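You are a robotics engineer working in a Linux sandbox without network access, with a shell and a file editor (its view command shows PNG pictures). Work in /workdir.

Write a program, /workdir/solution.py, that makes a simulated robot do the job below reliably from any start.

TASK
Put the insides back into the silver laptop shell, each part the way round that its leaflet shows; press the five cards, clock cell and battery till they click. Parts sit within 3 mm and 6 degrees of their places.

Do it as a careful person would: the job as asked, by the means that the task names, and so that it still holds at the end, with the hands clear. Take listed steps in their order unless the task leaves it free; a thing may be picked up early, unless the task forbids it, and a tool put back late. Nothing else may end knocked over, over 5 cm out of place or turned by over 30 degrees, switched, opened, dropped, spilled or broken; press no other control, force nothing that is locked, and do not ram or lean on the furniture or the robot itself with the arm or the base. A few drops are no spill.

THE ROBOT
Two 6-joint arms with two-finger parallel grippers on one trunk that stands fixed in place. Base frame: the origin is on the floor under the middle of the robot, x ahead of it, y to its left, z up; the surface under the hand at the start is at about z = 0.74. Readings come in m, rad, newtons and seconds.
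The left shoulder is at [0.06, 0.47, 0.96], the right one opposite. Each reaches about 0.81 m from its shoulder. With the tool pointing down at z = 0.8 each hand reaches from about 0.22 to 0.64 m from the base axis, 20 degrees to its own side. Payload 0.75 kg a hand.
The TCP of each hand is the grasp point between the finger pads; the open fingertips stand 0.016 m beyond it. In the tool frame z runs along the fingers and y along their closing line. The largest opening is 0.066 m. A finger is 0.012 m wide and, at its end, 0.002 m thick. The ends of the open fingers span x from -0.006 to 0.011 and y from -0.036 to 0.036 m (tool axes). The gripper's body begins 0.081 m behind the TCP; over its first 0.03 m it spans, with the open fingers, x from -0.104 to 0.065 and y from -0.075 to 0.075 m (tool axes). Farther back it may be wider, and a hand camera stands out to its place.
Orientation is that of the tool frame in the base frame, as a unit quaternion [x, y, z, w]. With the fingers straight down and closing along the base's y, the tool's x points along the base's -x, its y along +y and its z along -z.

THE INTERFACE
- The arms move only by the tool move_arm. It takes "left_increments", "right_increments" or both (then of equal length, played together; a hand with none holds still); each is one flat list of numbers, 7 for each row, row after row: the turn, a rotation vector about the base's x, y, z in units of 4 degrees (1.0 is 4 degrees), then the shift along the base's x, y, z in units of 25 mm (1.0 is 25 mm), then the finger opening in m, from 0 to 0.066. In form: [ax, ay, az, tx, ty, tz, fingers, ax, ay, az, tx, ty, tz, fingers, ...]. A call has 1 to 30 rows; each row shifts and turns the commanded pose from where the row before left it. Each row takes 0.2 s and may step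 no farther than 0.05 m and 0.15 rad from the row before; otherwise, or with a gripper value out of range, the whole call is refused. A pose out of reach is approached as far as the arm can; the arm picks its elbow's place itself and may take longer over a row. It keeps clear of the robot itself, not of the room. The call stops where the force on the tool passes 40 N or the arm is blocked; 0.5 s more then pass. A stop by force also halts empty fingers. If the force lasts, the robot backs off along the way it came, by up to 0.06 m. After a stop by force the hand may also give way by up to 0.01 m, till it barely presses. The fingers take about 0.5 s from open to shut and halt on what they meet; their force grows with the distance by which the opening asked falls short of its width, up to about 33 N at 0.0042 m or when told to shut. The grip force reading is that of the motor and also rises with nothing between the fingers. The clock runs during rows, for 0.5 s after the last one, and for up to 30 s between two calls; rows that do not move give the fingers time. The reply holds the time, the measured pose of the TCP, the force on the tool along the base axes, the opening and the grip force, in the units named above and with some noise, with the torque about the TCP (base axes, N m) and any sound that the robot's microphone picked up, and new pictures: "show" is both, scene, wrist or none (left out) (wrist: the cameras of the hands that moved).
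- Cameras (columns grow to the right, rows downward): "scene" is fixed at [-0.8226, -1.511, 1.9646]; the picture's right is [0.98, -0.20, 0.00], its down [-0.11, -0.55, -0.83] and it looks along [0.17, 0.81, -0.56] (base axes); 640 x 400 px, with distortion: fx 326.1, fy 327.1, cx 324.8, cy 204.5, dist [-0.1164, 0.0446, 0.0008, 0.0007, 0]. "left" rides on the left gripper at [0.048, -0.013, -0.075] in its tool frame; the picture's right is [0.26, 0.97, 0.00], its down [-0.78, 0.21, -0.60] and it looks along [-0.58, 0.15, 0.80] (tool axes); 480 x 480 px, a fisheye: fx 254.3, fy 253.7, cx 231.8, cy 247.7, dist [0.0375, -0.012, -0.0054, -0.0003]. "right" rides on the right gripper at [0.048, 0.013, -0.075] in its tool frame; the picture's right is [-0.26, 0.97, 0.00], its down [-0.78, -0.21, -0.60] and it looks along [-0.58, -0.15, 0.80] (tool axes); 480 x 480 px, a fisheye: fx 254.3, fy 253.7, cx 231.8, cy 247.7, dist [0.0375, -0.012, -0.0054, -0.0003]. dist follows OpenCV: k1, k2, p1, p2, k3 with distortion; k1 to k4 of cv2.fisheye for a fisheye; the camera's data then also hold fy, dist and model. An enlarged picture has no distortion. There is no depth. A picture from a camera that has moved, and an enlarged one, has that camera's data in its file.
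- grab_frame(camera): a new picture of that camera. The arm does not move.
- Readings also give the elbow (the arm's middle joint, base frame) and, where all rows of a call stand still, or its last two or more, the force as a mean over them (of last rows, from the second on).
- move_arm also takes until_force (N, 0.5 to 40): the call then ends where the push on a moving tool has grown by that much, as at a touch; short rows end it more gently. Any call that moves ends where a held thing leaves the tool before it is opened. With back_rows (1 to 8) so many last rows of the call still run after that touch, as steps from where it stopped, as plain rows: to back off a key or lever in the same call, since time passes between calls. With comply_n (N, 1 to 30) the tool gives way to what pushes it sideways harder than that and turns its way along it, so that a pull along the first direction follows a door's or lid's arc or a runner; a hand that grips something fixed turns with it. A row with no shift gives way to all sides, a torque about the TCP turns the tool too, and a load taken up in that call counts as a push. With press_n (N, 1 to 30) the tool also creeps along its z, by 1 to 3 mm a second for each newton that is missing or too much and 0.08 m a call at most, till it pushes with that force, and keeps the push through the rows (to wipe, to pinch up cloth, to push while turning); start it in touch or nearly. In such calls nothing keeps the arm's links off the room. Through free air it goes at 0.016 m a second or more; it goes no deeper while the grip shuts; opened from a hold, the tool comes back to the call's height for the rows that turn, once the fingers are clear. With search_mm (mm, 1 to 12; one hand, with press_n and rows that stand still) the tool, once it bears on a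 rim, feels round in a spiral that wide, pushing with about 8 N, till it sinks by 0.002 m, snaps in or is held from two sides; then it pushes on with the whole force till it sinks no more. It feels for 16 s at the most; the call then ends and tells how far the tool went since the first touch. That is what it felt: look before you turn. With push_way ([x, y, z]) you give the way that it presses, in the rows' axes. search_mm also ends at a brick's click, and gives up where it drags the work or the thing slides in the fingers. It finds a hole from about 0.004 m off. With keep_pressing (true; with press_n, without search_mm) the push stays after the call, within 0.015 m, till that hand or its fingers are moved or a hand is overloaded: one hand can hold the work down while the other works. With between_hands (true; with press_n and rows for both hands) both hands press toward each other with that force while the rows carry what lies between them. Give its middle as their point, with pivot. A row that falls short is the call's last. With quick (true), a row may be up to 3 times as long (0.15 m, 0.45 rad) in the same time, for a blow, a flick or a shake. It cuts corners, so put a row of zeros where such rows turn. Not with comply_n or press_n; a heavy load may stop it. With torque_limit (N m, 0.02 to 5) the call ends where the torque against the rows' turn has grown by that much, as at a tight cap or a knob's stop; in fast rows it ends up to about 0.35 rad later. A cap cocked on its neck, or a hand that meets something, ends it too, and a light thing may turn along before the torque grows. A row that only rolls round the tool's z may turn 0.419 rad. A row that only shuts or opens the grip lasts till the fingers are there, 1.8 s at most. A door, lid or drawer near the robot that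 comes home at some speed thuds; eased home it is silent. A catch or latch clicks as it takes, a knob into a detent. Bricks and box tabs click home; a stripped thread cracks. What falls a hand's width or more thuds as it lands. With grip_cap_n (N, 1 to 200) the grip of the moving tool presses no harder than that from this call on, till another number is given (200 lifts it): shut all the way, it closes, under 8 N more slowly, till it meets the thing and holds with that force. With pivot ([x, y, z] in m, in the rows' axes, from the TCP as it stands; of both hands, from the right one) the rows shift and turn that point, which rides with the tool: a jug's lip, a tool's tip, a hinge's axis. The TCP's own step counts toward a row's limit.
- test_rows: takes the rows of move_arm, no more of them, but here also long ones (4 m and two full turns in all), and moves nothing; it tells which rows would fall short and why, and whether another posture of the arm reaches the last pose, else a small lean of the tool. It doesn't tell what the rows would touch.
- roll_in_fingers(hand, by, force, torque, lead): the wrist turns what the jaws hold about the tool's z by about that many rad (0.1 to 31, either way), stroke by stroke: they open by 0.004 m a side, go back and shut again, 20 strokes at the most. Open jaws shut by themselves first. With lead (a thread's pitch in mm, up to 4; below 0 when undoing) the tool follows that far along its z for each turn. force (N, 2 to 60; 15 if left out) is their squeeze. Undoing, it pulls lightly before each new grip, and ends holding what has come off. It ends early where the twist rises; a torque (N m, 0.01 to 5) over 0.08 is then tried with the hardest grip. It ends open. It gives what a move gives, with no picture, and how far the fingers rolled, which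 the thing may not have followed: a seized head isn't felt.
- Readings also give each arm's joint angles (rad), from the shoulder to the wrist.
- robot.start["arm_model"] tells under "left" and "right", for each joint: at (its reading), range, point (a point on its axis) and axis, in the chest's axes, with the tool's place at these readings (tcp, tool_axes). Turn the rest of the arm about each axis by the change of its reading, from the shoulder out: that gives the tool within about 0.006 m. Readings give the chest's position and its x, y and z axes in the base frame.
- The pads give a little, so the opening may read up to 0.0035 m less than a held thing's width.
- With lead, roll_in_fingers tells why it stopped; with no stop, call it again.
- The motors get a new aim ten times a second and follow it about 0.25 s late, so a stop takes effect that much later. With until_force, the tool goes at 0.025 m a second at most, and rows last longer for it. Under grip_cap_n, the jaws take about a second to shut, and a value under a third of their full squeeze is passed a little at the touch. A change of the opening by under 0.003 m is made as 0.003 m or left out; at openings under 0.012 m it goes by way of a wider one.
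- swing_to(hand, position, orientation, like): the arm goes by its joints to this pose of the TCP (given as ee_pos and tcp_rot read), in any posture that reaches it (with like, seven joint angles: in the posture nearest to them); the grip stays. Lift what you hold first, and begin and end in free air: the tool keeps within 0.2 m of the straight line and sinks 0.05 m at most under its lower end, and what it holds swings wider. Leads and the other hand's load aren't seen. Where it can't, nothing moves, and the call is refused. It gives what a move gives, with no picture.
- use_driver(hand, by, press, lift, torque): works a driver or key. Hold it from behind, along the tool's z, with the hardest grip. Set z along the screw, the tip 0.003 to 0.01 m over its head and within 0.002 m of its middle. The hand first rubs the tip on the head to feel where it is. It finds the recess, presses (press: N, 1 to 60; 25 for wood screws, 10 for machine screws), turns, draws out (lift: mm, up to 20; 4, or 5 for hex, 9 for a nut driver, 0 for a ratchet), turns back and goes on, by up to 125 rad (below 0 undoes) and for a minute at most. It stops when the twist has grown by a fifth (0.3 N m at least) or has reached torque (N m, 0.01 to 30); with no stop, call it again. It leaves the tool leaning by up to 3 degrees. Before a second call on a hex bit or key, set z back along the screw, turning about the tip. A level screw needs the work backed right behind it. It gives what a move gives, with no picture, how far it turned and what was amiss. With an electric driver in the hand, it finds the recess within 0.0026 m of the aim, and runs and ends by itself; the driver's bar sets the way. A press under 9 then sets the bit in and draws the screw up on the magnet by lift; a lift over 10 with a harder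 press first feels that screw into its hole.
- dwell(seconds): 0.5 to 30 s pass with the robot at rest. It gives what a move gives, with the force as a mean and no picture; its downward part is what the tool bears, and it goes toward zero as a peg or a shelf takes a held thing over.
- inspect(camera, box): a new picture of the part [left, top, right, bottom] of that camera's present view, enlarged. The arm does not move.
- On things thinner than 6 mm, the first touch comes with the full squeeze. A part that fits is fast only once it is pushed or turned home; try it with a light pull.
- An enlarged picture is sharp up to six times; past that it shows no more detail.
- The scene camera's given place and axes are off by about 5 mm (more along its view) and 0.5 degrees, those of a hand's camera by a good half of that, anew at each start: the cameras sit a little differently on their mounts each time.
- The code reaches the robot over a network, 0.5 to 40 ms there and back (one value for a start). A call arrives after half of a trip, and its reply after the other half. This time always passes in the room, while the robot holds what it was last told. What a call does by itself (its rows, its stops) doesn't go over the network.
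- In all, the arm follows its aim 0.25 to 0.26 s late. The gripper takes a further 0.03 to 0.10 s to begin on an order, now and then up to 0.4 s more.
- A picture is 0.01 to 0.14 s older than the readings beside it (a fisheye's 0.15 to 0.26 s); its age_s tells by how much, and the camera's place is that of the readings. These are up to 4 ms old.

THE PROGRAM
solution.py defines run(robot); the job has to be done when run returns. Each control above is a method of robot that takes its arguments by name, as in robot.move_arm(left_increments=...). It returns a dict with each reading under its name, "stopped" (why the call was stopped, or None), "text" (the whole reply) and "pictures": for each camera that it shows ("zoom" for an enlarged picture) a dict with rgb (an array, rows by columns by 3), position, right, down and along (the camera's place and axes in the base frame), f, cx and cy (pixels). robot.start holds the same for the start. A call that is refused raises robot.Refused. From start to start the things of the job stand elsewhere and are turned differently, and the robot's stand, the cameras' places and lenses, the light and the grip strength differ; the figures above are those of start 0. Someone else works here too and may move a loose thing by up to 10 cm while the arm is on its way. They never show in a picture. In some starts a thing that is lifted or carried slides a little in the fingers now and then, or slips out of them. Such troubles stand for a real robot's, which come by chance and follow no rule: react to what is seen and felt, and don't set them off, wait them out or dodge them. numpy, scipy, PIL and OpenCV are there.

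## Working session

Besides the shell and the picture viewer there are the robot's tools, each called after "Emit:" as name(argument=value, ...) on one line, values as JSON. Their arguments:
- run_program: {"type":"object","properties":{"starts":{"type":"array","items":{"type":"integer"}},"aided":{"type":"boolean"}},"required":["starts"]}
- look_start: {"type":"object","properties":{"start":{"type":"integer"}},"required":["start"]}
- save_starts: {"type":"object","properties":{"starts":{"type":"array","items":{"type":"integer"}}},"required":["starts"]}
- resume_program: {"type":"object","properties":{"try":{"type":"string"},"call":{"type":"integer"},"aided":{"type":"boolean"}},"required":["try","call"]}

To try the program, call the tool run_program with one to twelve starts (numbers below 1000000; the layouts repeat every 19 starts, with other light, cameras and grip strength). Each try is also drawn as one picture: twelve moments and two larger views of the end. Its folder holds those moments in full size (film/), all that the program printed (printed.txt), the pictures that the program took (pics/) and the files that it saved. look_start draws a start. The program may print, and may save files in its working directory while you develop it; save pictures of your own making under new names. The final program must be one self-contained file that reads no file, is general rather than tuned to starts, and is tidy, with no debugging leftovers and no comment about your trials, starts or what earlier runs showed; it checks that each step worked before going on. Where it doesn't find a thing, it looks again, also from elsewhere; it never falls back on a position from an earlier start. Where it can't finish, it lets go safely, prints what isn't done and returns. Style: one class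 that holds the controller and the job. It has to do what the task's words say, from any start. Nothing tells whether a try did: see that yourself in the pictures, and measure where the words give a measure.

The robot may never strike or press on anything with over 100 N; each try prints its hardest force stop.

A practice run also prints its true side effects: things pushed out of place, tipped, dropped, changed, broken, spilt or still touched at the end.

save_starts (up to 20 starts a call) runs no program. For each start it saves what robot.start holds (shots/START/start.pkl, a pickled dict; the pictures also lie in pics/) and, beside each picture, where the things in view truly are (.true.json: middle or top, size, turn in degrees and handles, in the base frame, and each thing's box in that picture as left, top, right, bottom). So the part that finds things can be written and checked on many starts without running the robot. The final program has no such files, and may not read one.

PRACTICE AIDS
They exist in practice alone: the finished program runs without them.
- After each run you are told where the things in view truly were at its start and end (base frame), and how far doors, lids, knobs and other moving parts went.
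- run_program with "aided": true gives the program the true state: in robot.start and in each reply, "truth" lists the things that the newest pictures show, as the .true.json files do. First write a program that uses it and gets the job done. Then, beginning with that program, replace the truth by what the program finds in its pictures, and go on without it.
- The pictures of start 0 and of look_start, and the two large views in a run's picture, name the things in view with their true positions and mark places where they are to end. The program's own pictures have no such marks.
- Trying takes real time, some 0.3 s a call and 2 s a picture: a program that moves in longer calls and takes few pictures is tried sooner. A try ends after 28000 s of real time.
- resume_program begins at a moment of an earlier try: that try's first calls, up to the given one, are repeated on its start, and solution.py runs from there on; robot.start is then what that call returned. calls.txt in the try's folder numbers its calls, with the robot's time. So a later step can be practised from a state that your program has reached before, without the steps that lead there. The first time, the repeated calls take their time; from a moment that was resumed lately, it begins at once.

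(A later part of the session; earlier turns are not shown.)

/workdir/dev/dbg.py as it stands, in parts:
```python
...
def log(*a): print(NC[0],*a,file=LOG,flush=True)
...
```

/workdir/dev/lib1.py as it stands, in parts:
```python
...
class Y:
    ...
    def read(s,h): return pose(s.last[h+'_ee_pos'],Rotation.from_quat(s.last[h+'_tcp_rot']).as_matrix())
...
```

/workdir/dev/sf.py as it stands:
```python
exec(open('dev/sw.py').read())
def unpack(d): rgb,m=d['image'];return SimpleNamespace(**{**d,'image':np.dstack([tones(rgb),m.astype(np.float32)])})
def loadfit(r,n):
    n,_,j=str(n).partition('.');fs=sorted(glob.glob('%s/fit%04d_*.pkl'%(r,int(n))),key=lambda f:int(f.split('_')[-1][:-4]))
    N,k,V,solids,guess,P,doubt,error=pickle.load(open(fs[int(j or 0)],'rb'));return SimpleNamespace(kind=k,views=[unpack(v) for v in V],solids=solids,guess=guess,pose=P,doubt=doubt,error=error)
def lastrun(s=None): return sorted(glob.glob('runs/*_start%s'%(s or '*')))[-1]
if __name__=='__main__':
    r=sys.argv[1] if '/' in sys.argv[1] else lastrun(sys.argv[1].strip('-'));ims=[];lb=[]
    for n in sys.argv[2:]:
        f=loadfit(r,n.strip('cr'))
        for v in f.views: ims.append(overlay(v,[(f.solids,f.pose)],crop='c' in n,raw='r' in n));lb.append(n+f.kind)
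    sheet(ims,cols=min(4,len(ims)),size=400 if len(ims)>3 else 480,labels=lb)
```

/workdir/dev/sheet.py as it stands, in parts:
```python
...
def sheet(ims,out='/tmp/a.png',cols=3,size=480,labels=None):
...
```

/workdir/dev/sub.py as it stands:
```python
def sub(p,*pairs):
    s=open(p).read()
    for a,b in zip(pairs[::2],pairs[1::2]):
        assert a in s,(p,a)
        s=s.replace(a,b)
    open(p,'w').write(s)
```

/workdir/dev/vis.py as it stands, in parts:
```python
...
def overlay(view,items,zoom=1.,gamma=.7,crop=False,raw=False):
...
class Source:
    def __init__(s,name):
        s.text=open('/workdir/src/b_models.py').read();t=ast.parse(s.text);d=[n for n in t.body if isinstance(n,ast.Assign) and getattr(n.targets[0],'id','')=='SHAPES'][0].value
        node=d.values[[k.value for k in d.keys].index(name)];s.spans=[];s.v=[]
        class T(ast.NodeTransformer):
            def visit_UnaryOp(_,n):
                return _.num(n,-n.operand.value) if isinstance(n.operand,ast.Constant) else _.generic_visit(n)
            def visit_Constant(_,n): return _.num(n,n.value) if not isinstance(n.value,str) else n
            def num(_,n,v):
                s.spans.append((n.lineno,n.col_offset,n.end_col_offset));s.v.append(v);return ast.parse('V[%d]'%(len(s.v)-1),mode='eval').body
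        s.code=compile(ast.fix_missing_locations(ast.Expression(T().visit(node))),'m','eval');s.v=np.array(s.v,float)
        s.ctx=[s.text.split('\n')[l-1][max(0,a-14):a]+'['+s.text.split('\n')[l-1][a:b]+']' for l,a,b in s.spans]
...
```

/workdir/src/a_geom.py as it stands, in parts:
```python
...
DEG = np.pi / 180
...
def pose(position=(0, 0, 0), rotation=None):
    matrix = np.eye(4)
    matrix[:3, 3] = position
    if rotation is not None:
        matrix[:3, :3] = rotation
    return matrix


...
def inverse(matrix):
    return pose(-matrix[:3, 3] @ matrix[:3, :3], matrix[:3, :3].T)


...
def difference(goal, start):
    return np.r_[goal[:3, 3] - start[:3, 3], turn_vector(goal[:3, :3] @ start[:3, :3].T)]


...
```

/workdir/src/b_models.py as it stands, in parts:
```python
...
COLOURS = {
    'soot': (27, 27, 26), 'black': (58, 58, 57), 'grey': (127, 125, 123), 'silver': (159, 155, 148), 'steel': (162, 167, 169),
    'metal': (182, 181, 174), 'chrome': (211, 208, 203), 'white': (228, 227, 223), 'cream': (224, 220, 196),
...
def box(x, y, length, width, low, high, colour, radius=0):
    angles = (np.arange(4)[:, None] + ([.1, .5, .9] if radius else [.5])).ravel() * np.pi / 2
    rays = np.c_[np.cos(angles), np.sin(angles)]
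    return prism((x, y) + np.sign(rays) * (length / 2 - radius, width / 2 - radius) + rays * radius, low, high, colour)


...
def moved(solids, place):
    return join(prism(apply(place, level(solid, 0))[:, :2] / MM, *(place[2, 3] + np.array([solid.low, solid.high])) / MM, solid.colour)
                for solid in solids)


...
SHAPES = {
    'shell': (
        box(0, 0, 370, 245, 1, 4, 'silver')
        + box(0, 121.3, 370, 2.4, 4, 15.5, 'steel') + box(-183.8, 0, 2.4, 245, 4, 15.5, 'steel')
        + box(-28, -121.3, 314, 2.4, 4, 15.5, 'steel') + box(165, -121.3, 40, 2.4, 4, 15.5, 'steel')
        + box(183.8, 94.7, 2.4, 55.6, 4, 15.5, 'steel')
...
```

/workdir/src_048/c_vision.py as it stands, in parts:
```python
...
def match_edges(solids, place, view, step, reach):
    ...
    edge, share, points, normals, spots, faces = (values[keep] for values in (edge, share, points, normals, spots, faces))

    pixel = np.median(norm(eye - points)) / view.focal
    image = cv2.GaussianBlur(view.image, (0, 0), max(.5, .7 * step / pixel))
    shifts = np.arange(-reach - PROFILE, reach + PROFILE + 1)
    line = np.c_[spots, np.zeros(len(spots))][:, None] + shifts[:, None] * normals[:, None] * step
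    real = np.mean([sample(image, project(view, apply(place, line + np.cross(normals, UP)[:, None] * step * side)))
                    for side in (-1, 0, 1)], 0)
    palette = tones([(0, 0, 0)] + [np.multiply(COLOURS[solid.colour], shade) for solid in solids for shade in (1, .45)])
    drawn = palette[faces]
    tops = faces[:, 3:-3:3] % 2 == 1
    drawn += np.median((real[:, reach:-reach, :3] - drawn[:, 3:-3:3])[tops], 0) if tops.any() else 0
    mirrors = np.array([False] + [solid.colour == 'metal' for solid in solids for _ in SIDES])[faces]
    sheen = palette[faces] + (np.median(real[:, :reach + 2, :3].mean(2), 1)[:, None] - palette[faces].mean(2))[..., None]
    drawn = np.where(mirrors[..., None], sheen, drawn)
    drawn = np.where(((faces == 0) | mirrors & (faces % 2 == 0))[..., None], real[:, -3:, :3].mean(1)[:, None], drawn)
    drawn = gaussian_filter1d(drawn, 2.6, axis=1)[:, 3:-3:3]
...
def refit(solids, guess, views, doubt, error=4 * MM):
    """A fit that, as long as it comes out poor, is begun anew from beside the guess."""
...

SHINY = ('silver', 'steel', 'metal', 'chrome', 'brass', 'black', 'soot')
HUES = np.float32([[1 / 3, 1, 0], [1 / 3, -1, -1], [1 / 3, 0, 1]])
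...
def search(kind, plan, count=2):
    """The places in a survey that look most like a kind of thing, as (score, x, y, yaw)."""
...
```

View /tmp/a.png

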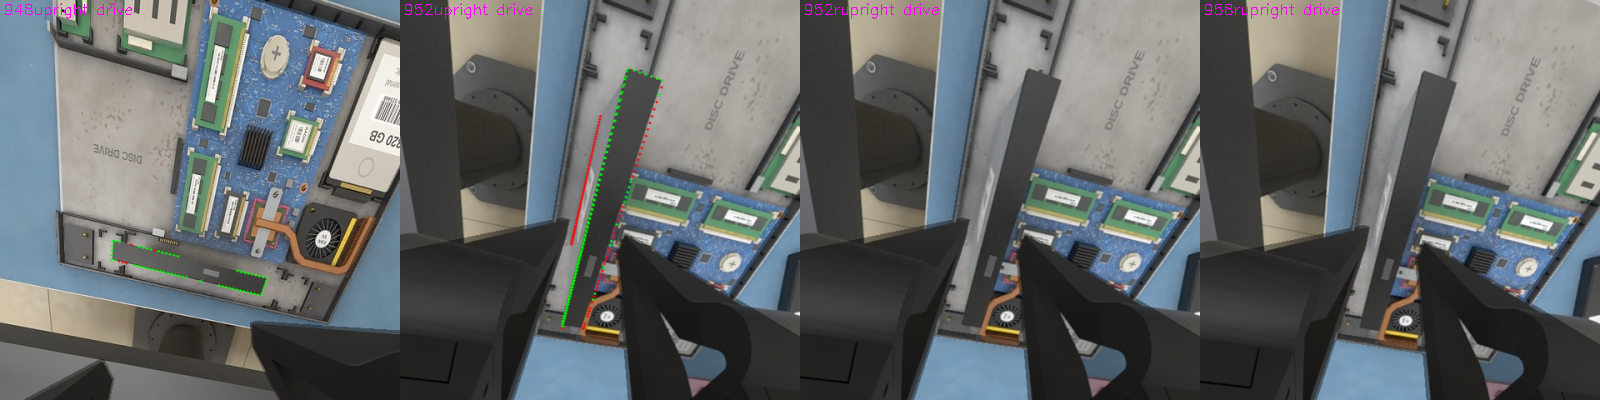

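```bash
cd /workdir && sed -n '/^795 /,/^848 /p' runs/055_start4/log.txt | cut -c1-130;  echo; sed -n '/^991 /,/^1146 /p' runs/055_start2/log.txt | cut -c1-130; python3 dev/sf.py runs/055_start4 846.1c 846.1cr 1109.1c 1109.1cr 1112.1c 1112.1cr 900.1c 900.1cr
```

```text
795   at [585.1 283.0 -0.3 | -0.1 -0.1 -63.0] ([0.587, 0.279, 0.746], -63.0, 0) ([0.664, -0.336, 0.746], -178.0, 0)
795    route speaker c0.7 left w24 tip[-0.   0.1  4.5] lean6 
795  > pick speaker
798      fit speaker q0.81 n339 [-0.1 -0.4 -0.7 | -0.3 0.1 -0.1] z-0.9
802    lower h -1.1 miss [ 1.3 -0.3  1.1 -2.7] bear 2.6/5.5
803    hop miss [-0.2  0.6  0.5 -2.1]
803    lower h -0.5 miss [-0.2  0.6  0.5 -2.1] bear 0.5/5.5
804    pinch gap 23.0 F 13.0
806      fit speaker q0.79 n254 [0.2 -0.4 -0.1 | 0.1 0.1 -0.2] z16.3
806    route speaker c0.3 left w24 tip[-0.2 -0.6  4.8] lean6 
806  > insert left
809      fit speaker q0.69 n216 [-0.6 -0.3 0.7 | -2.6 1.6 -0.4] z31.1
809      fit speaker q0.36 n127 [-0.9 -2.1 -2.0 | 0.5 -0.4 -0.1] z28.4
809      fit speaker q0.80 n261 [2.3 -2.3 -2.3 | -6.7 2.2 0.3] z28.1
810      fit ? q0.73 n227 [-0.2 0.3 1.1 | -0.1 -0.0 -0.2] z1.2
829    lower h 2.5 miss [-0.5  0.9 -2.5  2.2] bear 6.0/4.7
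830    hop miss [ 0.2 -0.7 -4.  -0.4]
841    lower h 0.0 miss [-0.4  0.3 -0.   2.2] bear 5.8/4.7
846      fit ? q0.57 n270 [0.0 -0.4 -0.5 | -0.0 -0.1 -0.0] z-0.3
846      fit speaker q0.93 n118 [0.0 1.1 2.3 | 0.6 0.4 -0.2] z-737.7
846      fit speaker q0.91 n119 [-0.1 1.1 1.7 | 1.1 0.4 -0.1] z-737.2
846    inspect speaker True [0.1 1.3 2.8 | 1.5 0.2 -0.2][0.0 1.1 0.0 | 0.0 0.0 -0.2]
846 STATE speaker t=1612 cpu=128
848   at [663.8 -332.8 2.7 | 0.3 -0.2 -178.2] ([0.463, 0.183, 0.753], -88.0, 9) ([0.664, -0.336, 0.746], -178.0, 0)

991   at [346.0 -290.5 1.0 | -0.0 -0.3 118.7] ([0.716, 0.337, 0.746], -43.0, 0) ([0.345, -0.29, 0.746], -61.0, 0)
991    route speaker c0.6 right w24 tip[-0.   0.3  5. ] lean12 
991  > pick speaker
993      fit speaker q0.91 n456 [-0.2 -0.4 -2.4 | -0.4 0.1 -0.0] z-1.4
997    lower h -0.0 miss [-0.1  0.3  0.   6.2] bear 2.7/5.4
998    pinch gap 23.2 F 13.1
1000      fit speaker q0.83 n302 [-0.1 -0.4 -1.1 | 0.9 -1.0 -0.6] z16.4
1000    route speaker c0.6 right w24 tip[0.2 1.3 6.7] lean11 
1000  > insert right
1003      fit speaker q0.73 n250 [0.0 -0.2 0.2 | -0.5 -0.2 0.4] z31.5
1003      fit speaker q0.84 n299 [-2.7 -0.2 0.2 | -0.4 -0.8 0.8] z31.4
1004      fit ? q0.62 n197 [-0.8 -0.8 -0.1 | 0.0 -0.0 0.2] z-0.1
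1018    lower h 2.7 miss [-0.7 -0.5 -2.7 -2.9] bear 7.4/4.9
1019    hop miss [-0.9 -0.5 -3.1  1.5]
1027    lower h 2.3 miss [-0.5  0.2 -2.3  3.7] bear 6.5/4.9
1028    hop miss [-0.  -0.1 -2.8 -4.4]
1033    lower h 2.0 miss [-0.6 -0.2 -2.   2. ] bear 6.8/4.9
1034    hop miss [-0.2  0.5 -2.   6.1]
1036    lower h 1.8 miss [-0.3  0.8 -1.8  3.9] bear 6.2/4.9
1041      fit ? q0.73 n417 [0.1 -0.1 -1.1 | 0.0 0.0 0.2] z-1.1
1041      fit speaker q0.95 n145 [0.2 -0.5 2.3 | -0.3 -0.2 -1.1] z-737.7
1041      fit speaker q0.94 n145 [0.6 0.3 1.2 | -0.3 0.5 -0.9] z-737.1
1041    inspect speaker True [0.2 -0.3 2.9 | 0.5 0.0 -1.2][0.2 -0.5 0.0 | -0.0 0.0 -1.1]
1041 STATE speaker t=2083 cpu=261
1043   at [717.4 337.1 -1.3 | -0.3 0.0 -42.9] ([0.716, 0.337, 0.746], -43.0, 0) ([0.284, -0.112, 0.75], -92.0, 0)
1043    route speaker c5.9 left w38 tip[ 1.2 -0.   8.9] lean36 RELAY [298.6 429.1 -0.1 | -0.0 -0.0 -120.8] 
1043  > pick speaker
1045      fit speaker q0.99 n463 [0.5 -0.0 -1.1 | -0.7 -2.1 -0.2] z-2.5
1049    lower h -0.2 miss [-0.2 -0.5  0.2  3.1] bear 2.4/5.5
1050    pinch gap 37.2 F 12.6
1052      fit speaker q0.93 n350 [0.7 -0.9 -1.8 | -0.7 -1.9 -0.1] z14.1
1052    route speaker c1.6 left w38 tip[ 0.2  0.8 11.3] lean34 
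1052  > insert left
1056      fit speaker q0.82 n293 [-1.3 -0.1 0.7 | -1.4 6.2 -1.4] z28.1
1057      fit ? q0.75 n248 [0.7 -1.3 0.0 | -0.0 0.1 -0.4] z-0.0
1070    lower h 1.5 miss [-0.3  0.2 -1.5  1.2] bear 7.8/6.2
1076      fit ? q0.73 n359 [-0.2 0.9 0.0 | 0.0 -0.0 0.2] z-0.0
1076      fit speaker q0.96 n156 [-3.0 2.3 3.1 | 0.3 -0.7 10.7] z-736.9
1076      fit speaker q0.96 n192 [-3.1 2.2 0.5 | 0.4 -0.8 11.2] z-738.0
1078      fit ? q0.67 n315 [0.2 0.1 -0.8 | 0.1 0.0 -0.0] z-0.9
1078      fit speaker q0.85 n412 [-3.0 3.7 4.1 | 5.8 -1.4 11.0] z-735.9
1078      fit speaker q0.86 n445 [0.0 1.3 1.7 | 5.1 -0.0 0.4] z-736.3
1078    inspect speaker False [3.1 -3.7 3.7 | -2.1 -9.6 -168.1][3.1 -3.7 3.7 | -2.1 -9.6 -168.1]
1078 STATE speaker t=2147 cpu=265
1080   at [291.8 134.1 5.8 | 3.9 -5.6 -79.8] ([0.291, 0.135, 0.754], -79.0, 11) ([0.284, -0.113, 0.75], -92.0, 0)
1080    route speaker c5.1 left w24 tip[ 0.  -0.7  6.9] lean-36 
1080  > pick speaker
1083      fit speaker q0.66 n242 [-0.6 0.1 1.9 | 2.2 2.4 -0.1] z7.7
1083      fit speaker q0.46 n177 [-2.2 -3.0 -0.6 | 0.9 0.4 -1.5] z4.9
1083      fit speaker q0.21 n101 [2.4 -0.0 -2.1 | 0.4 -0.6 -0.3] z3.7
1083      fit speaker q0.39 n157 [0.4 0.7 0.6 | 0.1 0.1 0.1] z6.8
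1083      fit speaker q0.51 n201 [0.4 0.4 0.3 | 1.2 1.5 0.9] z5.9
1087    lower h -0.2 miss [-0.5  0.7  0.2 -5.7] bear 2.1/4.7
1088    pinch gap 23.2 F 13.2
1090      fit speaker q0.74 n178 [0.9 -0.2 0.0 | 0.6 -2.2 3.5] z24.2
1090      fit speaker q0.49 n143 [-3.7 -0.7 -0.6 | 1.2 1.1 -1.1] z23.5
1090      fit speaker q0.38 n98 [1.2 -0.9 -0.9 | 1.6 1.4 -1.4] z23.3
1090      fit speaker q0.10 n25 [0.5 -0.8 0.4 | 0.7 -3.5 4.6] z25.1
1090      fit speaker q0.09 n10 [-0.2 4.7 0.1 | 4.4 0.6 0.4] z24.3
1090    route speaker c6.8 left w24 tip[-0.7 -0.5  7.3] lean-37 RELAY [420.4 457.5 -0.1 | -0.0 0.0 -1.0] 
1090  > put_down left
1104    lower h -0.3 miss [-0.5  0.1  0.3  1.3] bear 7.2/5.5
1107 STATE speaker t=2201 cpu=270
1109   at [420.2 457.7 -0.5 | -0.0 -0.1 -4.9] ([0.418, 0.457, 0.746], -5.0, 0) ([0.284, -0.113, 0.75], -92.0, 0)
1109    route speaker c1.2 left w24 tip[-0.   0.6  6.5] lean30 
1109  > pick speaker
1111      fit speaker q1.00 n460 [0.2 -0.4 -1.1 | 0.3 -0.5 0.0] z-1.6
1115    lower h -1.4 miss [-0.1 -0.3  1.4 -4.3] bear 3.1/5.4
1116    hop miss [ 0.7 -0.2 -1.5  3.9]
1118    lower h -0.5 miss [ 1.1 -0.1  0.5 -4.1] bear 3.3/5.4
1119    pinch gap 23.2 F 13.4
1121      fit speaker q1.00 n292 [0.1 -0.1 0.2 | -0.5 -0.4 -0.0] z18.2
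1121    route speaker c0.6 left w24 tip[-0.1  0.8  5.9] lean31 
1121  > insert left
1124      fit speaker q0.88 n199 [0.9 0.3 -4.2 | 0.2 -1.1 -0.2] z26.7
1125      fit ? q0.68 n171 [0.2 -0.4 -0.1 | 0.0 -0.0 0.0] z-0.1
1139    lower h -1.2 miss [ 0.8 -0.4  1.2  2.1] bear 5.9/5.2
1144      fit ? q0.78 n387 [-0.0 0.0 -0.3 | 0.0 -0.0 -0.1] z-0.3
1144      fit speaker q0.91 n135 [-0.0 0.1 1.8 | -0.3 0.1 0.8] z-738.2
1144      fit speaker q0.91 n131 [-0.4 -0.6 2.7 | 0.2 -0.3 0.9] z-738.6
1144    inspect speaker True [0.0 0.2 1.4 | 0.2 0.0 0.8][-0.0 0.1 0.0 | -0.0 -0.0 0.8]
1144 STATE battery t=2258 cpu=271
1146   at [614.1 -72.1 -0.8 | 0.5 -1.8 119.0] ([0.613, -0.073, 0.749], 119.0, 0)
```

View /tmp/a.png

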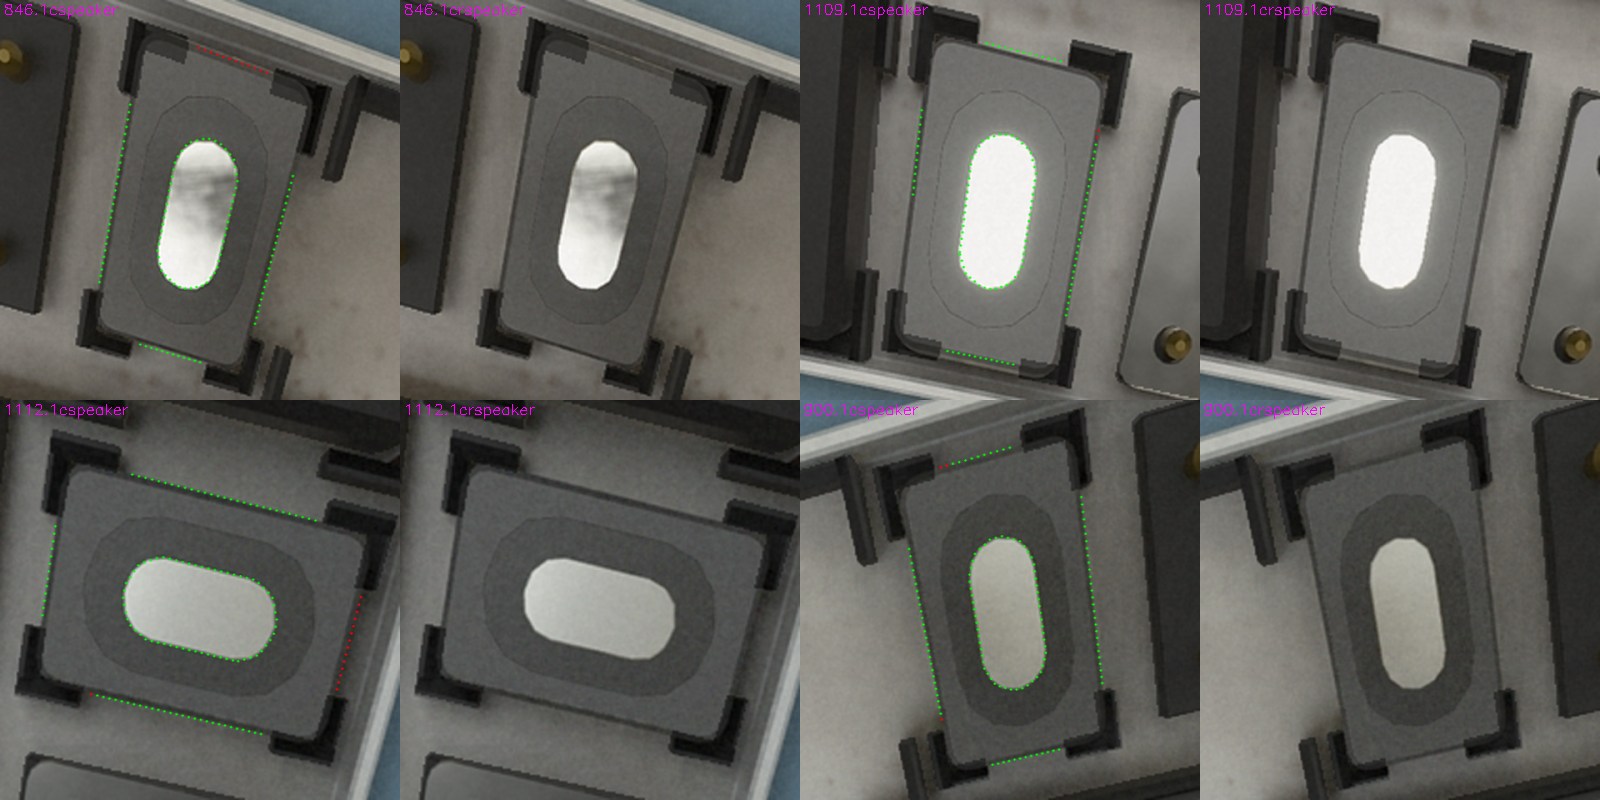

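```bash
cd /workdir && python3 - <<'EOF'
import sys;sys.argv=['x']
exec(open('dev/sf.py').read().split("if __name__")[0])
ims=[];lb=[]
for r,n in (('4','806'),('4','809'),('4','809.2'),('2','1000'),('2','1003.1'),('2','1056'),('2','1121'),('2','1124')):
    f=loadfit('runs/055_start'+r,n);ims.append(overlay(f.views[0],[(f.solids,f.pose)],crop=True));lb.append(n)
sheet(ims,cols=4,size=400,labels=lb)
EOF
```

```text
(no output)
```

View /tmp/a.png

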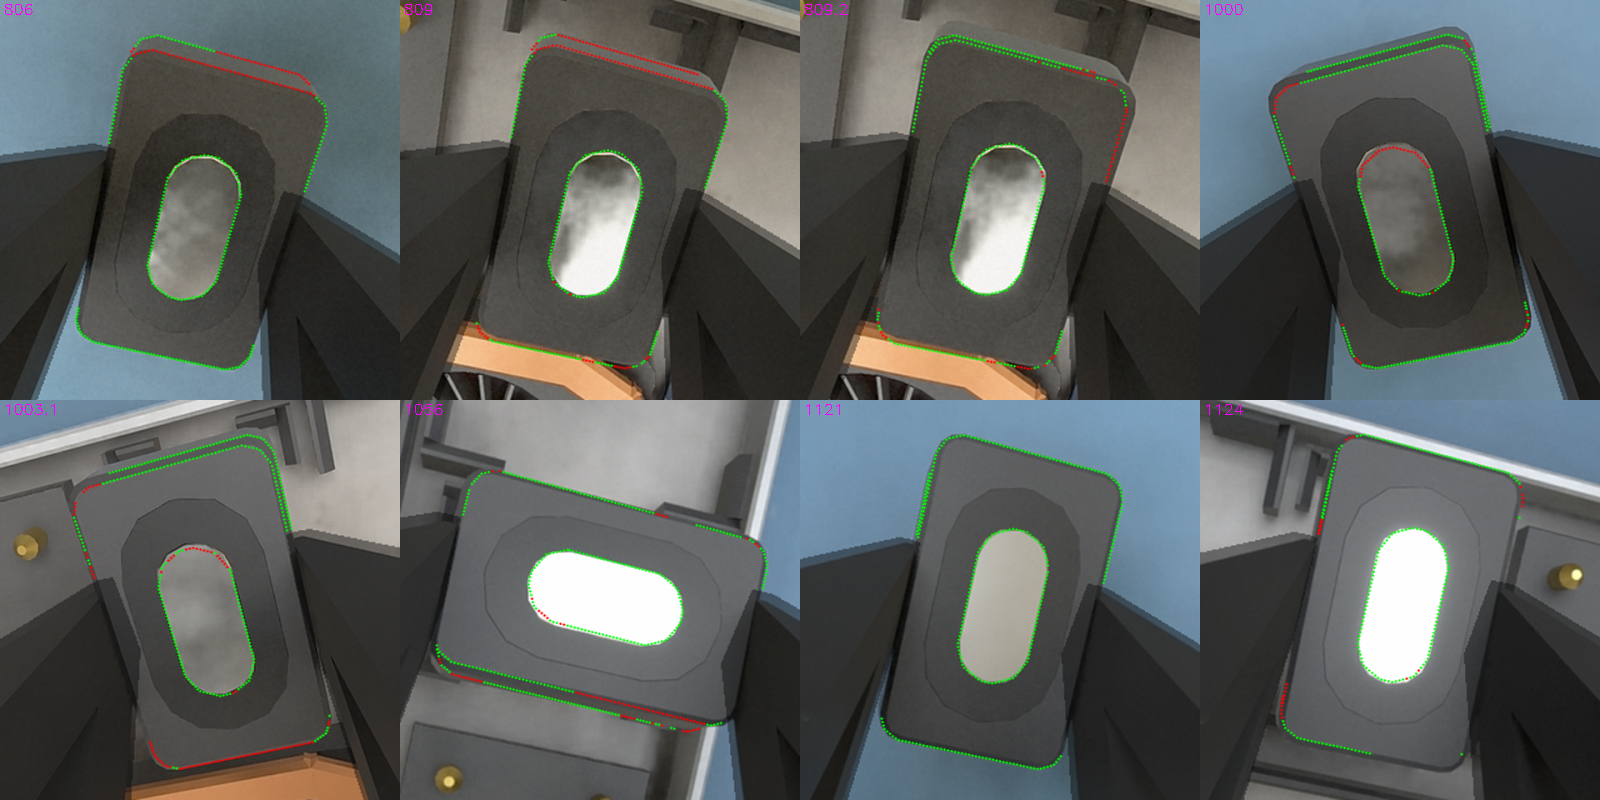

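```bash
cd /workdir && cat > dev/st.py <<'EOF'
import glob,re,sys,collections,numpy as np
S=collections.defaultdict(list)
for f in sorted(glob.glob('runs/*/log.txt')):
    if int(f[5:8])<int(sys.argv[1]): continue
    L=open(f).read().split('\n')
    for i,l in enumerate(L):
        if ' > insert' in l:
            fits=[];hs=[];res=None
            for m in L[i+1:i+90]:
                g=re.search(r'fit ([a-z ]+) q(\S+) n(\d+) \[(.*)\]',m)
                if g and not hs and not(fits and int(m.split()[0])!=n0): fits.append((float(g[2]),int(g[3]),g[4],g[1]));n0=int(m.split()[0])
                g=re.search(r'lower h (\S+)',m)
                if g: hs.append(float(g[1]))
                g=re.search(r'inspect \S+ (\S+) \[(.*?)\]',m)
                if g: res=g[1];break
                if 'LETGO' in m: res='ERR';break
            if fits: S[fits[0][3]].append((f[5:-8].replace('_start','/'),fits,hs,res))
for k,v in S.items():
    print('==',k,len(v),'first-try',sum(len(h)==1 and r=='True' for _,_,h,r in v),'ok',sum(r=='True' for *_,r in v))
    if k in sys.argv[2:]:
        for f,fits,hs,r in v: print('    ',f,'q%.2f'%fits[0][0],len(fits),fits[0][2],hs,r)
    else:
        d=np.array([[float(x) for x in f[0][2].replace('|','').split()] for _,f,_,_ in v]);print('     rms',np.sqrt((d**2).mean(0)).round(1),'q',np.round(np.percentile([f[0][0] for _,f,_,_ in v],[0,20,50]),2),[(f,h,r) for f,_,h,r in v if len(h)>1 or r!='True'])
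EOF
python3 dev/st.py 48 speaker battery
```

```text
== blower 10 first-try 10 ok 10
     rms [0.1 0.1 1.2 0.3 0.8 0.1] q [0.89 0.94 0.96] []
== jack 10 first-try 10 ok 10
     rms [0.3 0.2 0.5 0.5 0.9 0.5] q [0.61 0.69 0.8 ] []
== board 12 first-try 10 ok 12
     rms [0.3 0.1 0.1 0.1 0.2 0.1] q [0.82 0.85 0.88] [('048/0', [3.9, -0.4], 'True'), ('052/5', [5.4, 0.1], 'True')]
== chip 8 first-try 7 ok 8
     rms [0.2 0.2 0.2 0.5 0.6 0.1] q [0.79 0.8  0.86] [('053/8', [1.8, 1.9, 1.8, 2.0, 1.9, 1.7, 1.7, 1.9, 1.9, 1.9, 1.9, 1.7, 1.8], 'True')]
== pipe 8 first-try 7 ok 8
     rms [0.4 0.3 0.3 0.9 0.9 0.3] q [0.68 0.75 0.78] [('048/0', [8.5, 0.0], 'True')]
== memory 20 first-try 20 ok 20
     rms [0.2 0.2 0.2 0.9 0.5 0.1] q [0.86 0.89 0.92] []
== cell 18 first-try 5 ok 6
     rms [0.1 0.4 0.8 1.7 1.8 0. ] q [0.57 0.8  0.91] [('048/0', [], 'ERR'), ('048/0', [], 'ERR'), ('048/0', [], 'ERR'), ('048/0', [], 'ERR'), ('048/0', [], 'ERR'), ('048/0', [], 'ERR'), ('048/0', [], 'ERR'), ('048/0', [], 'ERR'), ('048/0', [], 'ERR'), ('048/0', [], 'ERR'), ('048/0', [], 'ERR'), ('048/5', [6.8, 17.1, 19.1, 27.2, 28.9, 29.8, 36.9, 40.8, 41.3, 44.8, 51.3, 55.0, 56.8], 'False'), ('048/7', [2.0, 1.8], 'True')]
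== modem 10 first-try 9 ok 10
     rms [0.2 0.2 0.8 1.1 1.2 0.1] q [0.78 0.86 0.88] [('048/7', [8.8, 16.7, 22.4, 23.6, 28.4, 32.2, 37.4, 37.3, 40.3, 43.8, 51.0, 56.1, 57.2], 'True')]
== radio 10 first-try 8 ok 9
     rms [0.3 0.1 0.3 0.6 0.9 0.2] q [0.73 0.81 0.85] [('053/6', [1.5], 'False'), ('055/4', [3.3, 1.3], 'True')]
== storage 9 first-try 8 ok 8
     rms [0.4 0.1 0.5 1.  0.7 0.3] q [0.67 0.74 0.83] [('053/8', [-1.6], 'ERR')]
== port 8 first-try 6 ok 7
     rms [0.3 0.1 0.5 0.9 0.3 0.3] q [0.76 0.76 0.82] [('048/7', [3.0, -0.7], 'True'), ('053/2', [5.0, 4.7, 3.8, 4.3, 2.8, 2.4, 2.1, 1.8, 2.8, 1.7, 1.9, 2.2, 2.0], 'ERR')]
== reader 11 first-try 5 ok 6
     rms [0.2 0.1 0.5 0.4 1.5 0.1] q [0.78 0.87 0.92] [('048/1', [4.0, 0.6], 'True'), ('053/2', [], 'ERR'), ('053/2', [], 'ERR'), ('053/2', [], 'ERR'), ('053/2', [], 'ERR'), ('053/4', [], 'ERR')]
== upright caddy 6 first-try 4 ok 4
     rms [0.4 0.8 0.2 0.2 0.3 0.2] q [0.73 0.75 0.78] [('048/1', [-0.1], 'False'), ('048/5', [-0.3], 'False')]
== upright drive 5 first-try 0 ok 0
     rms [0.4 2.3 0.  0.2 0.1 0.6] q [0.45 0.47 0.51] [('048/0', [-1.0], 'False'), ('048/1', [-0.8], 'False'), ('048/5', [0.1], 'False'), ('048/7', [1.1], 'False'), ('055/4', [0.9], 'False')]
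== speaker 15 first-try 6 ok 10
     048/0 q0.75 5 -0.1 -0.0 -0.6 | 0.8 -0.8 -0.6 [27.5] None
     048/0 q0.71 5 0.2 0.7 -1.4 | 5.5 0.3 0.7 [] ERR
     048/0 q0.73 5 -0.1 -1.5 1.9 | -3.8 -1.1 -1.1 [15.0, 14.0, 14.6, 14.6, 13.9, 14.1, 14.2, 13.9, 14.2, 13.5, 13.7, 14.0, 13.4] False
     048/1 q1.00 1 0.0 0.1 0.1 | 0.3 0.0 0.0 [4.3, 0.1] True
     048/1 q0.76 1 0.1 -1.9 0.6 | -7.8 -0.2 0.2 [1.0] True
     048/5 q0.52 5 -0.1 -4.4 -0.1 | -1.7 -0.1 0.0 [4.3, 4.2, 3.9, 4.2, 4.3, 4.1, 3.9, 4.1, 3.9, 3.7, 4.0, 3.9, 3.8] False
     048/5 q0.81 1 -0.2 -0.1 0.2 | 0.0 0.2 -0.3 [-0.2] True
     048/5 q0.72 5 0.1 0.5 0.2 | 0.7 -0.3 0.3 [-0.1] True
     048/7 q0.82 1 -0.1 -0.0 -0.0 | 0.2 0.4 0.1 [4.4, 0.6] True
     048/7 q0.87 1 0.1 -0.0 -0.6 | -0.2 -0.8 -0.2 [-0.4] True
     055/2 q0.73 2 0.0 -0.2 0.2 | -0.5 -0.2 0.4 [2.7, 2.3, 2.0, 1.8] True
     055/2 q0.82 1 -1.3 -0.1 0.7 | -1.4 6.2 -1.4 [1.5] False
     055/2 q0.88 1 0.9 0.3 -4.2 | 0.2 -1.1 -0.2 [-1.2] True
     055/4 q0.69 3 -0.6 -0.3 0.7 | -2.6 1.6 -0.4 [2.5, 0.0] True
     055/4 q0.70 5 -0.2 -0.1 0.1 | -2.3 0.2 0.1 [-0.6] True
== battery 12 first-try 3 ok 5
     048/0 q0.89 1 -0.4 -0.8 -1.2 | 0.1 0.8 -0.1 [8.2, 2.8] False
     048/0 q0.90 1 -0.1 -0.1 -0.1 | -0.2 -0.1 -0.0 [] ERR
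     048/0 q0.84 1 0.1 -0.3 -0.7 | -1.1 1.3 0.3 [4.1] False
     048/0 q0.91 1 -0.1 -0.1 -0.3 | -0.7 -0.2 -0.2 [4.2] True
     048/1 q0.94 1 -0.0 0.4 0.3 | 0.7 0.2 0.2 [7.7, 7.4, 6.2, 6.3, 3.8] True
     048/5 q0.87 1 -0.1 0.4 0.2 | -0.1 0.2 0.7 [2.5] True
     048/7 q0.93 1 0.3 -0.1 0.7 | -0.5 -0.4 0.3 [4.9] True
     055/2 q0.92 1 -0.1 0.3 -0.1 | -0.2 -0.2 0.1 [] ERR
     055/2 q0.92 1 -0.0 0.0 0.1 | -0.2 0.0 0.1 [] ERR
     055/2 q0.90 1 0.3 0.3 -3.3 | 1.1 -2.0 0.0 [17.3, 17.0, 17.2, 17.0, 16.8, 16.7, 16.7, 12.3] False
     055/2 q0.72 5 -0.7 -0.9 -1.1 | -2.2 2.1 -0.5 [7.5, 7.4, 7.3, 7.3, 6.9, 6.9] ERR
     055/4 q0.90 1 0.0 -0.2 0.1 | -1.3 -0.6 0.2 [7.7, 7.3, 7.8, 4.0] True
== hinge 15 first-try 11 ok 11
     rms [0.3 0.3 0.5 0.7 0.4 0.3] q [0.62 0.67 0.71] [('048/0', [1.9], 'ERR'), ('048/0', [], 'ERR'), ('048/0', [], 'ERR'), ('050/7', [2.6, 2.6, 2.5, 2.4, 2.6, 2.5, 2.7, 2.6, 2.5], None)]
```

```bash
cd /workdir && python3 - <<'EOF'
exec(open('dev/sub.py').read())
sub('src/c_vision.py',"for solid in solids for shade in (1, .45)])","for solid in solids\n                                   for shade in (1, 1 if solid.colour == 'slate' else .45)])",
"SHINY = ('silver', 'steel', 'metal', 'chrome', 'brass', 'black', 'soot')","SHINY = ('silver', 'steel', 'metal', 'chrome', 'brass', 'slate', 'black', 'soot')")
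sub('src/b_models.py',"'black': (58, 58, 57),","'black': (58, 58, 57), 'slate': (58, 58, 57),")
EOF
cat > dev/ih.py <<'EOF'
# in-hand pairs of a kind: (pick view, first hold view, second hold view)
import re,sys
argv=sys.argv;sys.argv=['x']
exec(open('dev/sf.py').read().split("if __name__")[0])
def triples(kind,since=45):
    out=[]
    for f in sorted(glob.glob('runs/*/log.txt')):
        if int(f[5:8])<since: continue
        r=f[:-8];L=open(f).read().split('\n')
        for i,l in enumerate(L):
            if l.endswith(' > pick '+kind):
                ns=[]
                for m in L[i+1:i+60]:
                    if ' fit '+kind in m and int(m.split()[0]) not in ns: ns.append(int(m.split()[0]))
                    if 'LETGO' in m or 'put_down' in m or 'fit ?' in m or 'STATE' in m: break
                if len(ns)==3: out.append((r,ns,[loadfit(r,n) for n in ns]))
    return out
def d6(d): return '[%4.1f %4.1f %4.1f | %4.1f %4.1f %4.1f]'%(*d[:3]*1e3,*d[3:]/DEG)
def trial(kind,solids,T,show=True):
    D=[]
    for r,ns,(p,a,b) in T:
        f0=refit(solids,p.guess,p.views,p.doubt,p.error)
        g=a.guess@inverse(p.pose)@f0.pose
        f1=refit(solids,g,a.views,a.doubt,a.error)
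        g2=b.guess@inverse(a.pose)@f1.pose
        f2=refit(solids,g2,b.views,b.doubt,b.error)
        d=[difference(inverse(x)@f.pose,np.eye(4)) for x,f in((g,f1),(g2,f2))];D.append(d)
        if show: print(r[5:],ns,'q %.2f %.2f %.2f'%(f0.quality,f1.quality,f2.quality),'z%5.1f'%(f0.pose[2,3]*1e3-740),d6(d[0]),d6(d[1]))
    D=np.sqrt((np.array(D)**2).mean(0));print('rms',d6(D[0]),d6(D[1]))
EOF
cat > /tmp/s1.py <<'EOF'
exec(open('dev/ih.py').read())
T=triples('speaker')
trial('speaker',SHAPES['speaker'],T)
trial('speaker',box(0, 0, 24, 38, 0, 11.4, 'slate', 3.3) + box(0, 0, 9.1, 19.1, 12.3, 12.3, 'chrome', 4.4),T)
EOF
python3 /tmp/s1.py
```

```text
046_start3 [1151, 1159, 1162] q 0.66 0.76 0.52 z -1.3 [ 0.8  0.2  0.2 | -0.7 -0.5 -2.1] [ 0.0 -0.6 -0.2 | -0.2 -0.0 -0.6]
046_start3 [1255, 1263, 1266] q 0.73 1.00 0.87 z -0.7 [ 0.3  0.0  0.0 | -1.2 -0.1 -0.3] [-0.1  0.1 -0.4 | -0.1 -0.1 -0.5]
048_start0 [1150, 1163, 1165] q 0.88 0.99 0.75 z  0.3 [-0.4 -0.2 -0.0 | -0.4  0.2  0.1] [-0.1 -0.0 -0.6 |  0.8 -0.8 -0.6]
048_start0 [1326, 1333, 1336] q 0.86 0.69 0.71 z  4.4 [ 0.3 -0.1  0.1 | -4.6 -0.1 -0.6] [ 0.2  0.7 -1.4 |  5.5  0.3  0.7]
055_start2 [993, 1000, 1003] q 0.91 0.83 0.84 z -1.4 [-0.1 -0.4 -1.1 |  0.9 -1.0 -0.6] [ 0.1 -0.2  0.2 | -0.4 -0.8  0.8]
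055_start2 [1045, 1052, 1056] q 0.99 0.93 0.82 z -2.5 [ 0.7 -0.9 -1.8 | -0.7 -1.9 -0.1] [-1.3 -0.1  0.7 | -1.4  6.2 -1.4]
055_start2 [1111, 1121, 1124] q 1.00 1.00 0.88 z -1.6 [ 0.1 -0.1  0.2 | -0.5 -0.4 -0.0] [ 0.9  0.3 -4.2 |  0.2 -1.1 -0.2]
055_start4 [798, 806, 809] q 0.81 0.79 0.80 z -0.9 [ 0.2 -0.4 -0.1 |  0.1  0.1 -0.2] [-0.5 -2.3 -2.3 | -6.7  2.2  0.3]
055_start4 [872, 879, 883] q 1.00 0.95 0.70 z  0.3 [ 0.1 -0.4 -0.9 | -0.0 -1.1 -0.3] [-0.2 -0.1  0.1 | -2.3  0.2  0.1]
rms [ 0.4  0.4  0.8 |  1.7  0.8  0.8] [ 0.6  0.8  1.7 |  3.0  2.3  0.7]
046_start3 [1151, 1159, 1162] q 0.91 0.17 0.23 z -1.2 [ 0.4  0.0  0.0 | -0.3  0.1  0.2] [-0.2 -0.6 -1.3 |  1.9 -2.3 -0.1]
046_start3 [1255, 1263, 1266] q 0.93 0.42 0.46 z -0.5 [ 0.3 -3.9  0.7 | -0.6  0.5  0.6] [-0.0 -0.6 -1.4 |  2.0 -1.4 -0.8]
048_start0 [1150, 1163, 1165] q 0.81 1.00 0.84 z  0.2 [-0.2 -0.3  0.2 | -0.5 -0.6 -0.1] [ 0.3 -0.1  0.0 |  0.5 -2.3 -0.3]
048_start0 [1326, 1333, 1336] q 0.95 0.87 0.97 z  4.3 [ 0.2  0.2 -0.4 |  0.1  0.5 -0.1] [-0.0 -0.3  0.0 |  0.0  0.2 -0.0]
055_start2 [993, 1000, 1003] q 0.98 0.90 0.74 z -1.1 [-0.1  0.6  0.8 |  0.9 -0.2 -0.2] [-0.1 -1.1  1.3 | -3.7 -0.1 -0.2]
055_start2 [1045, 1052, 1056] q 0.91 0.95 0.83 z -2.2 [ 0.7 -0.8 -1.6 | -0.4 -2.1  0.0] [-1.1  0.5  1.9 |  0.3  3.9  0.1]
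055_start2 [1111, 1121, 1124] q 1.00 1.00 0.87 z -1.3 [ 0.1 -0.1 -0.1 | -0.3 -0.1  0.1] [ 1.1  0.2 -4.2 | -0.2 -1.8 -0.4]
055_start4 [798, 806, 809] q 0.90 0.78 0.79 z -0.9 [ 0.7 -3.0 -4.1 | -5.8 -0.9  0.1] [-0.7 -0.0  1.6 | -1.1  1.6 -0.2]
055_start4 [872, 879, 883] q 1.00 0.94 0.70 z  0.3 [-0.2 -0.4 -0.8 | -0.4  0.4 -0.1] [-0.2 -0.0  0.1 | -0.3  0.8 -0.6]
rms [ 0.4  1.7  1.5 |  2.0  0.8  0.2] [ 0.6  0.5  1.8 |  1.6  2.0  0.4]
```

```bash
cd /workdir && cat > /tmp/s2.py <<'EOF'
exec(open('dev/ih.py').read())
T=triples('speaker');ims=[];lb=[]
so=box(0, 0, 24, 38, 0, 11.4, 'slate', 3.3) + box(0, 0, 9.1, 19.1, 12.3, 12.3, 'chrome', 4.4)
for i,j in((0,1),(1,1),(7,1),(6,2),(5,2),(4,2),(6,1),(5,1)):
    f=T[i][2][j];g=f.guess if j==2 else f.pose
    ims.append(overlay(f.views[0],[(so,g)],crop=True));lb.append('%d.%d'%(i,j))
sheet(ims,cols=4,size=400,labels=lb)
EOF
python3 /tmp/s2.py
```

```text
(no output)
```

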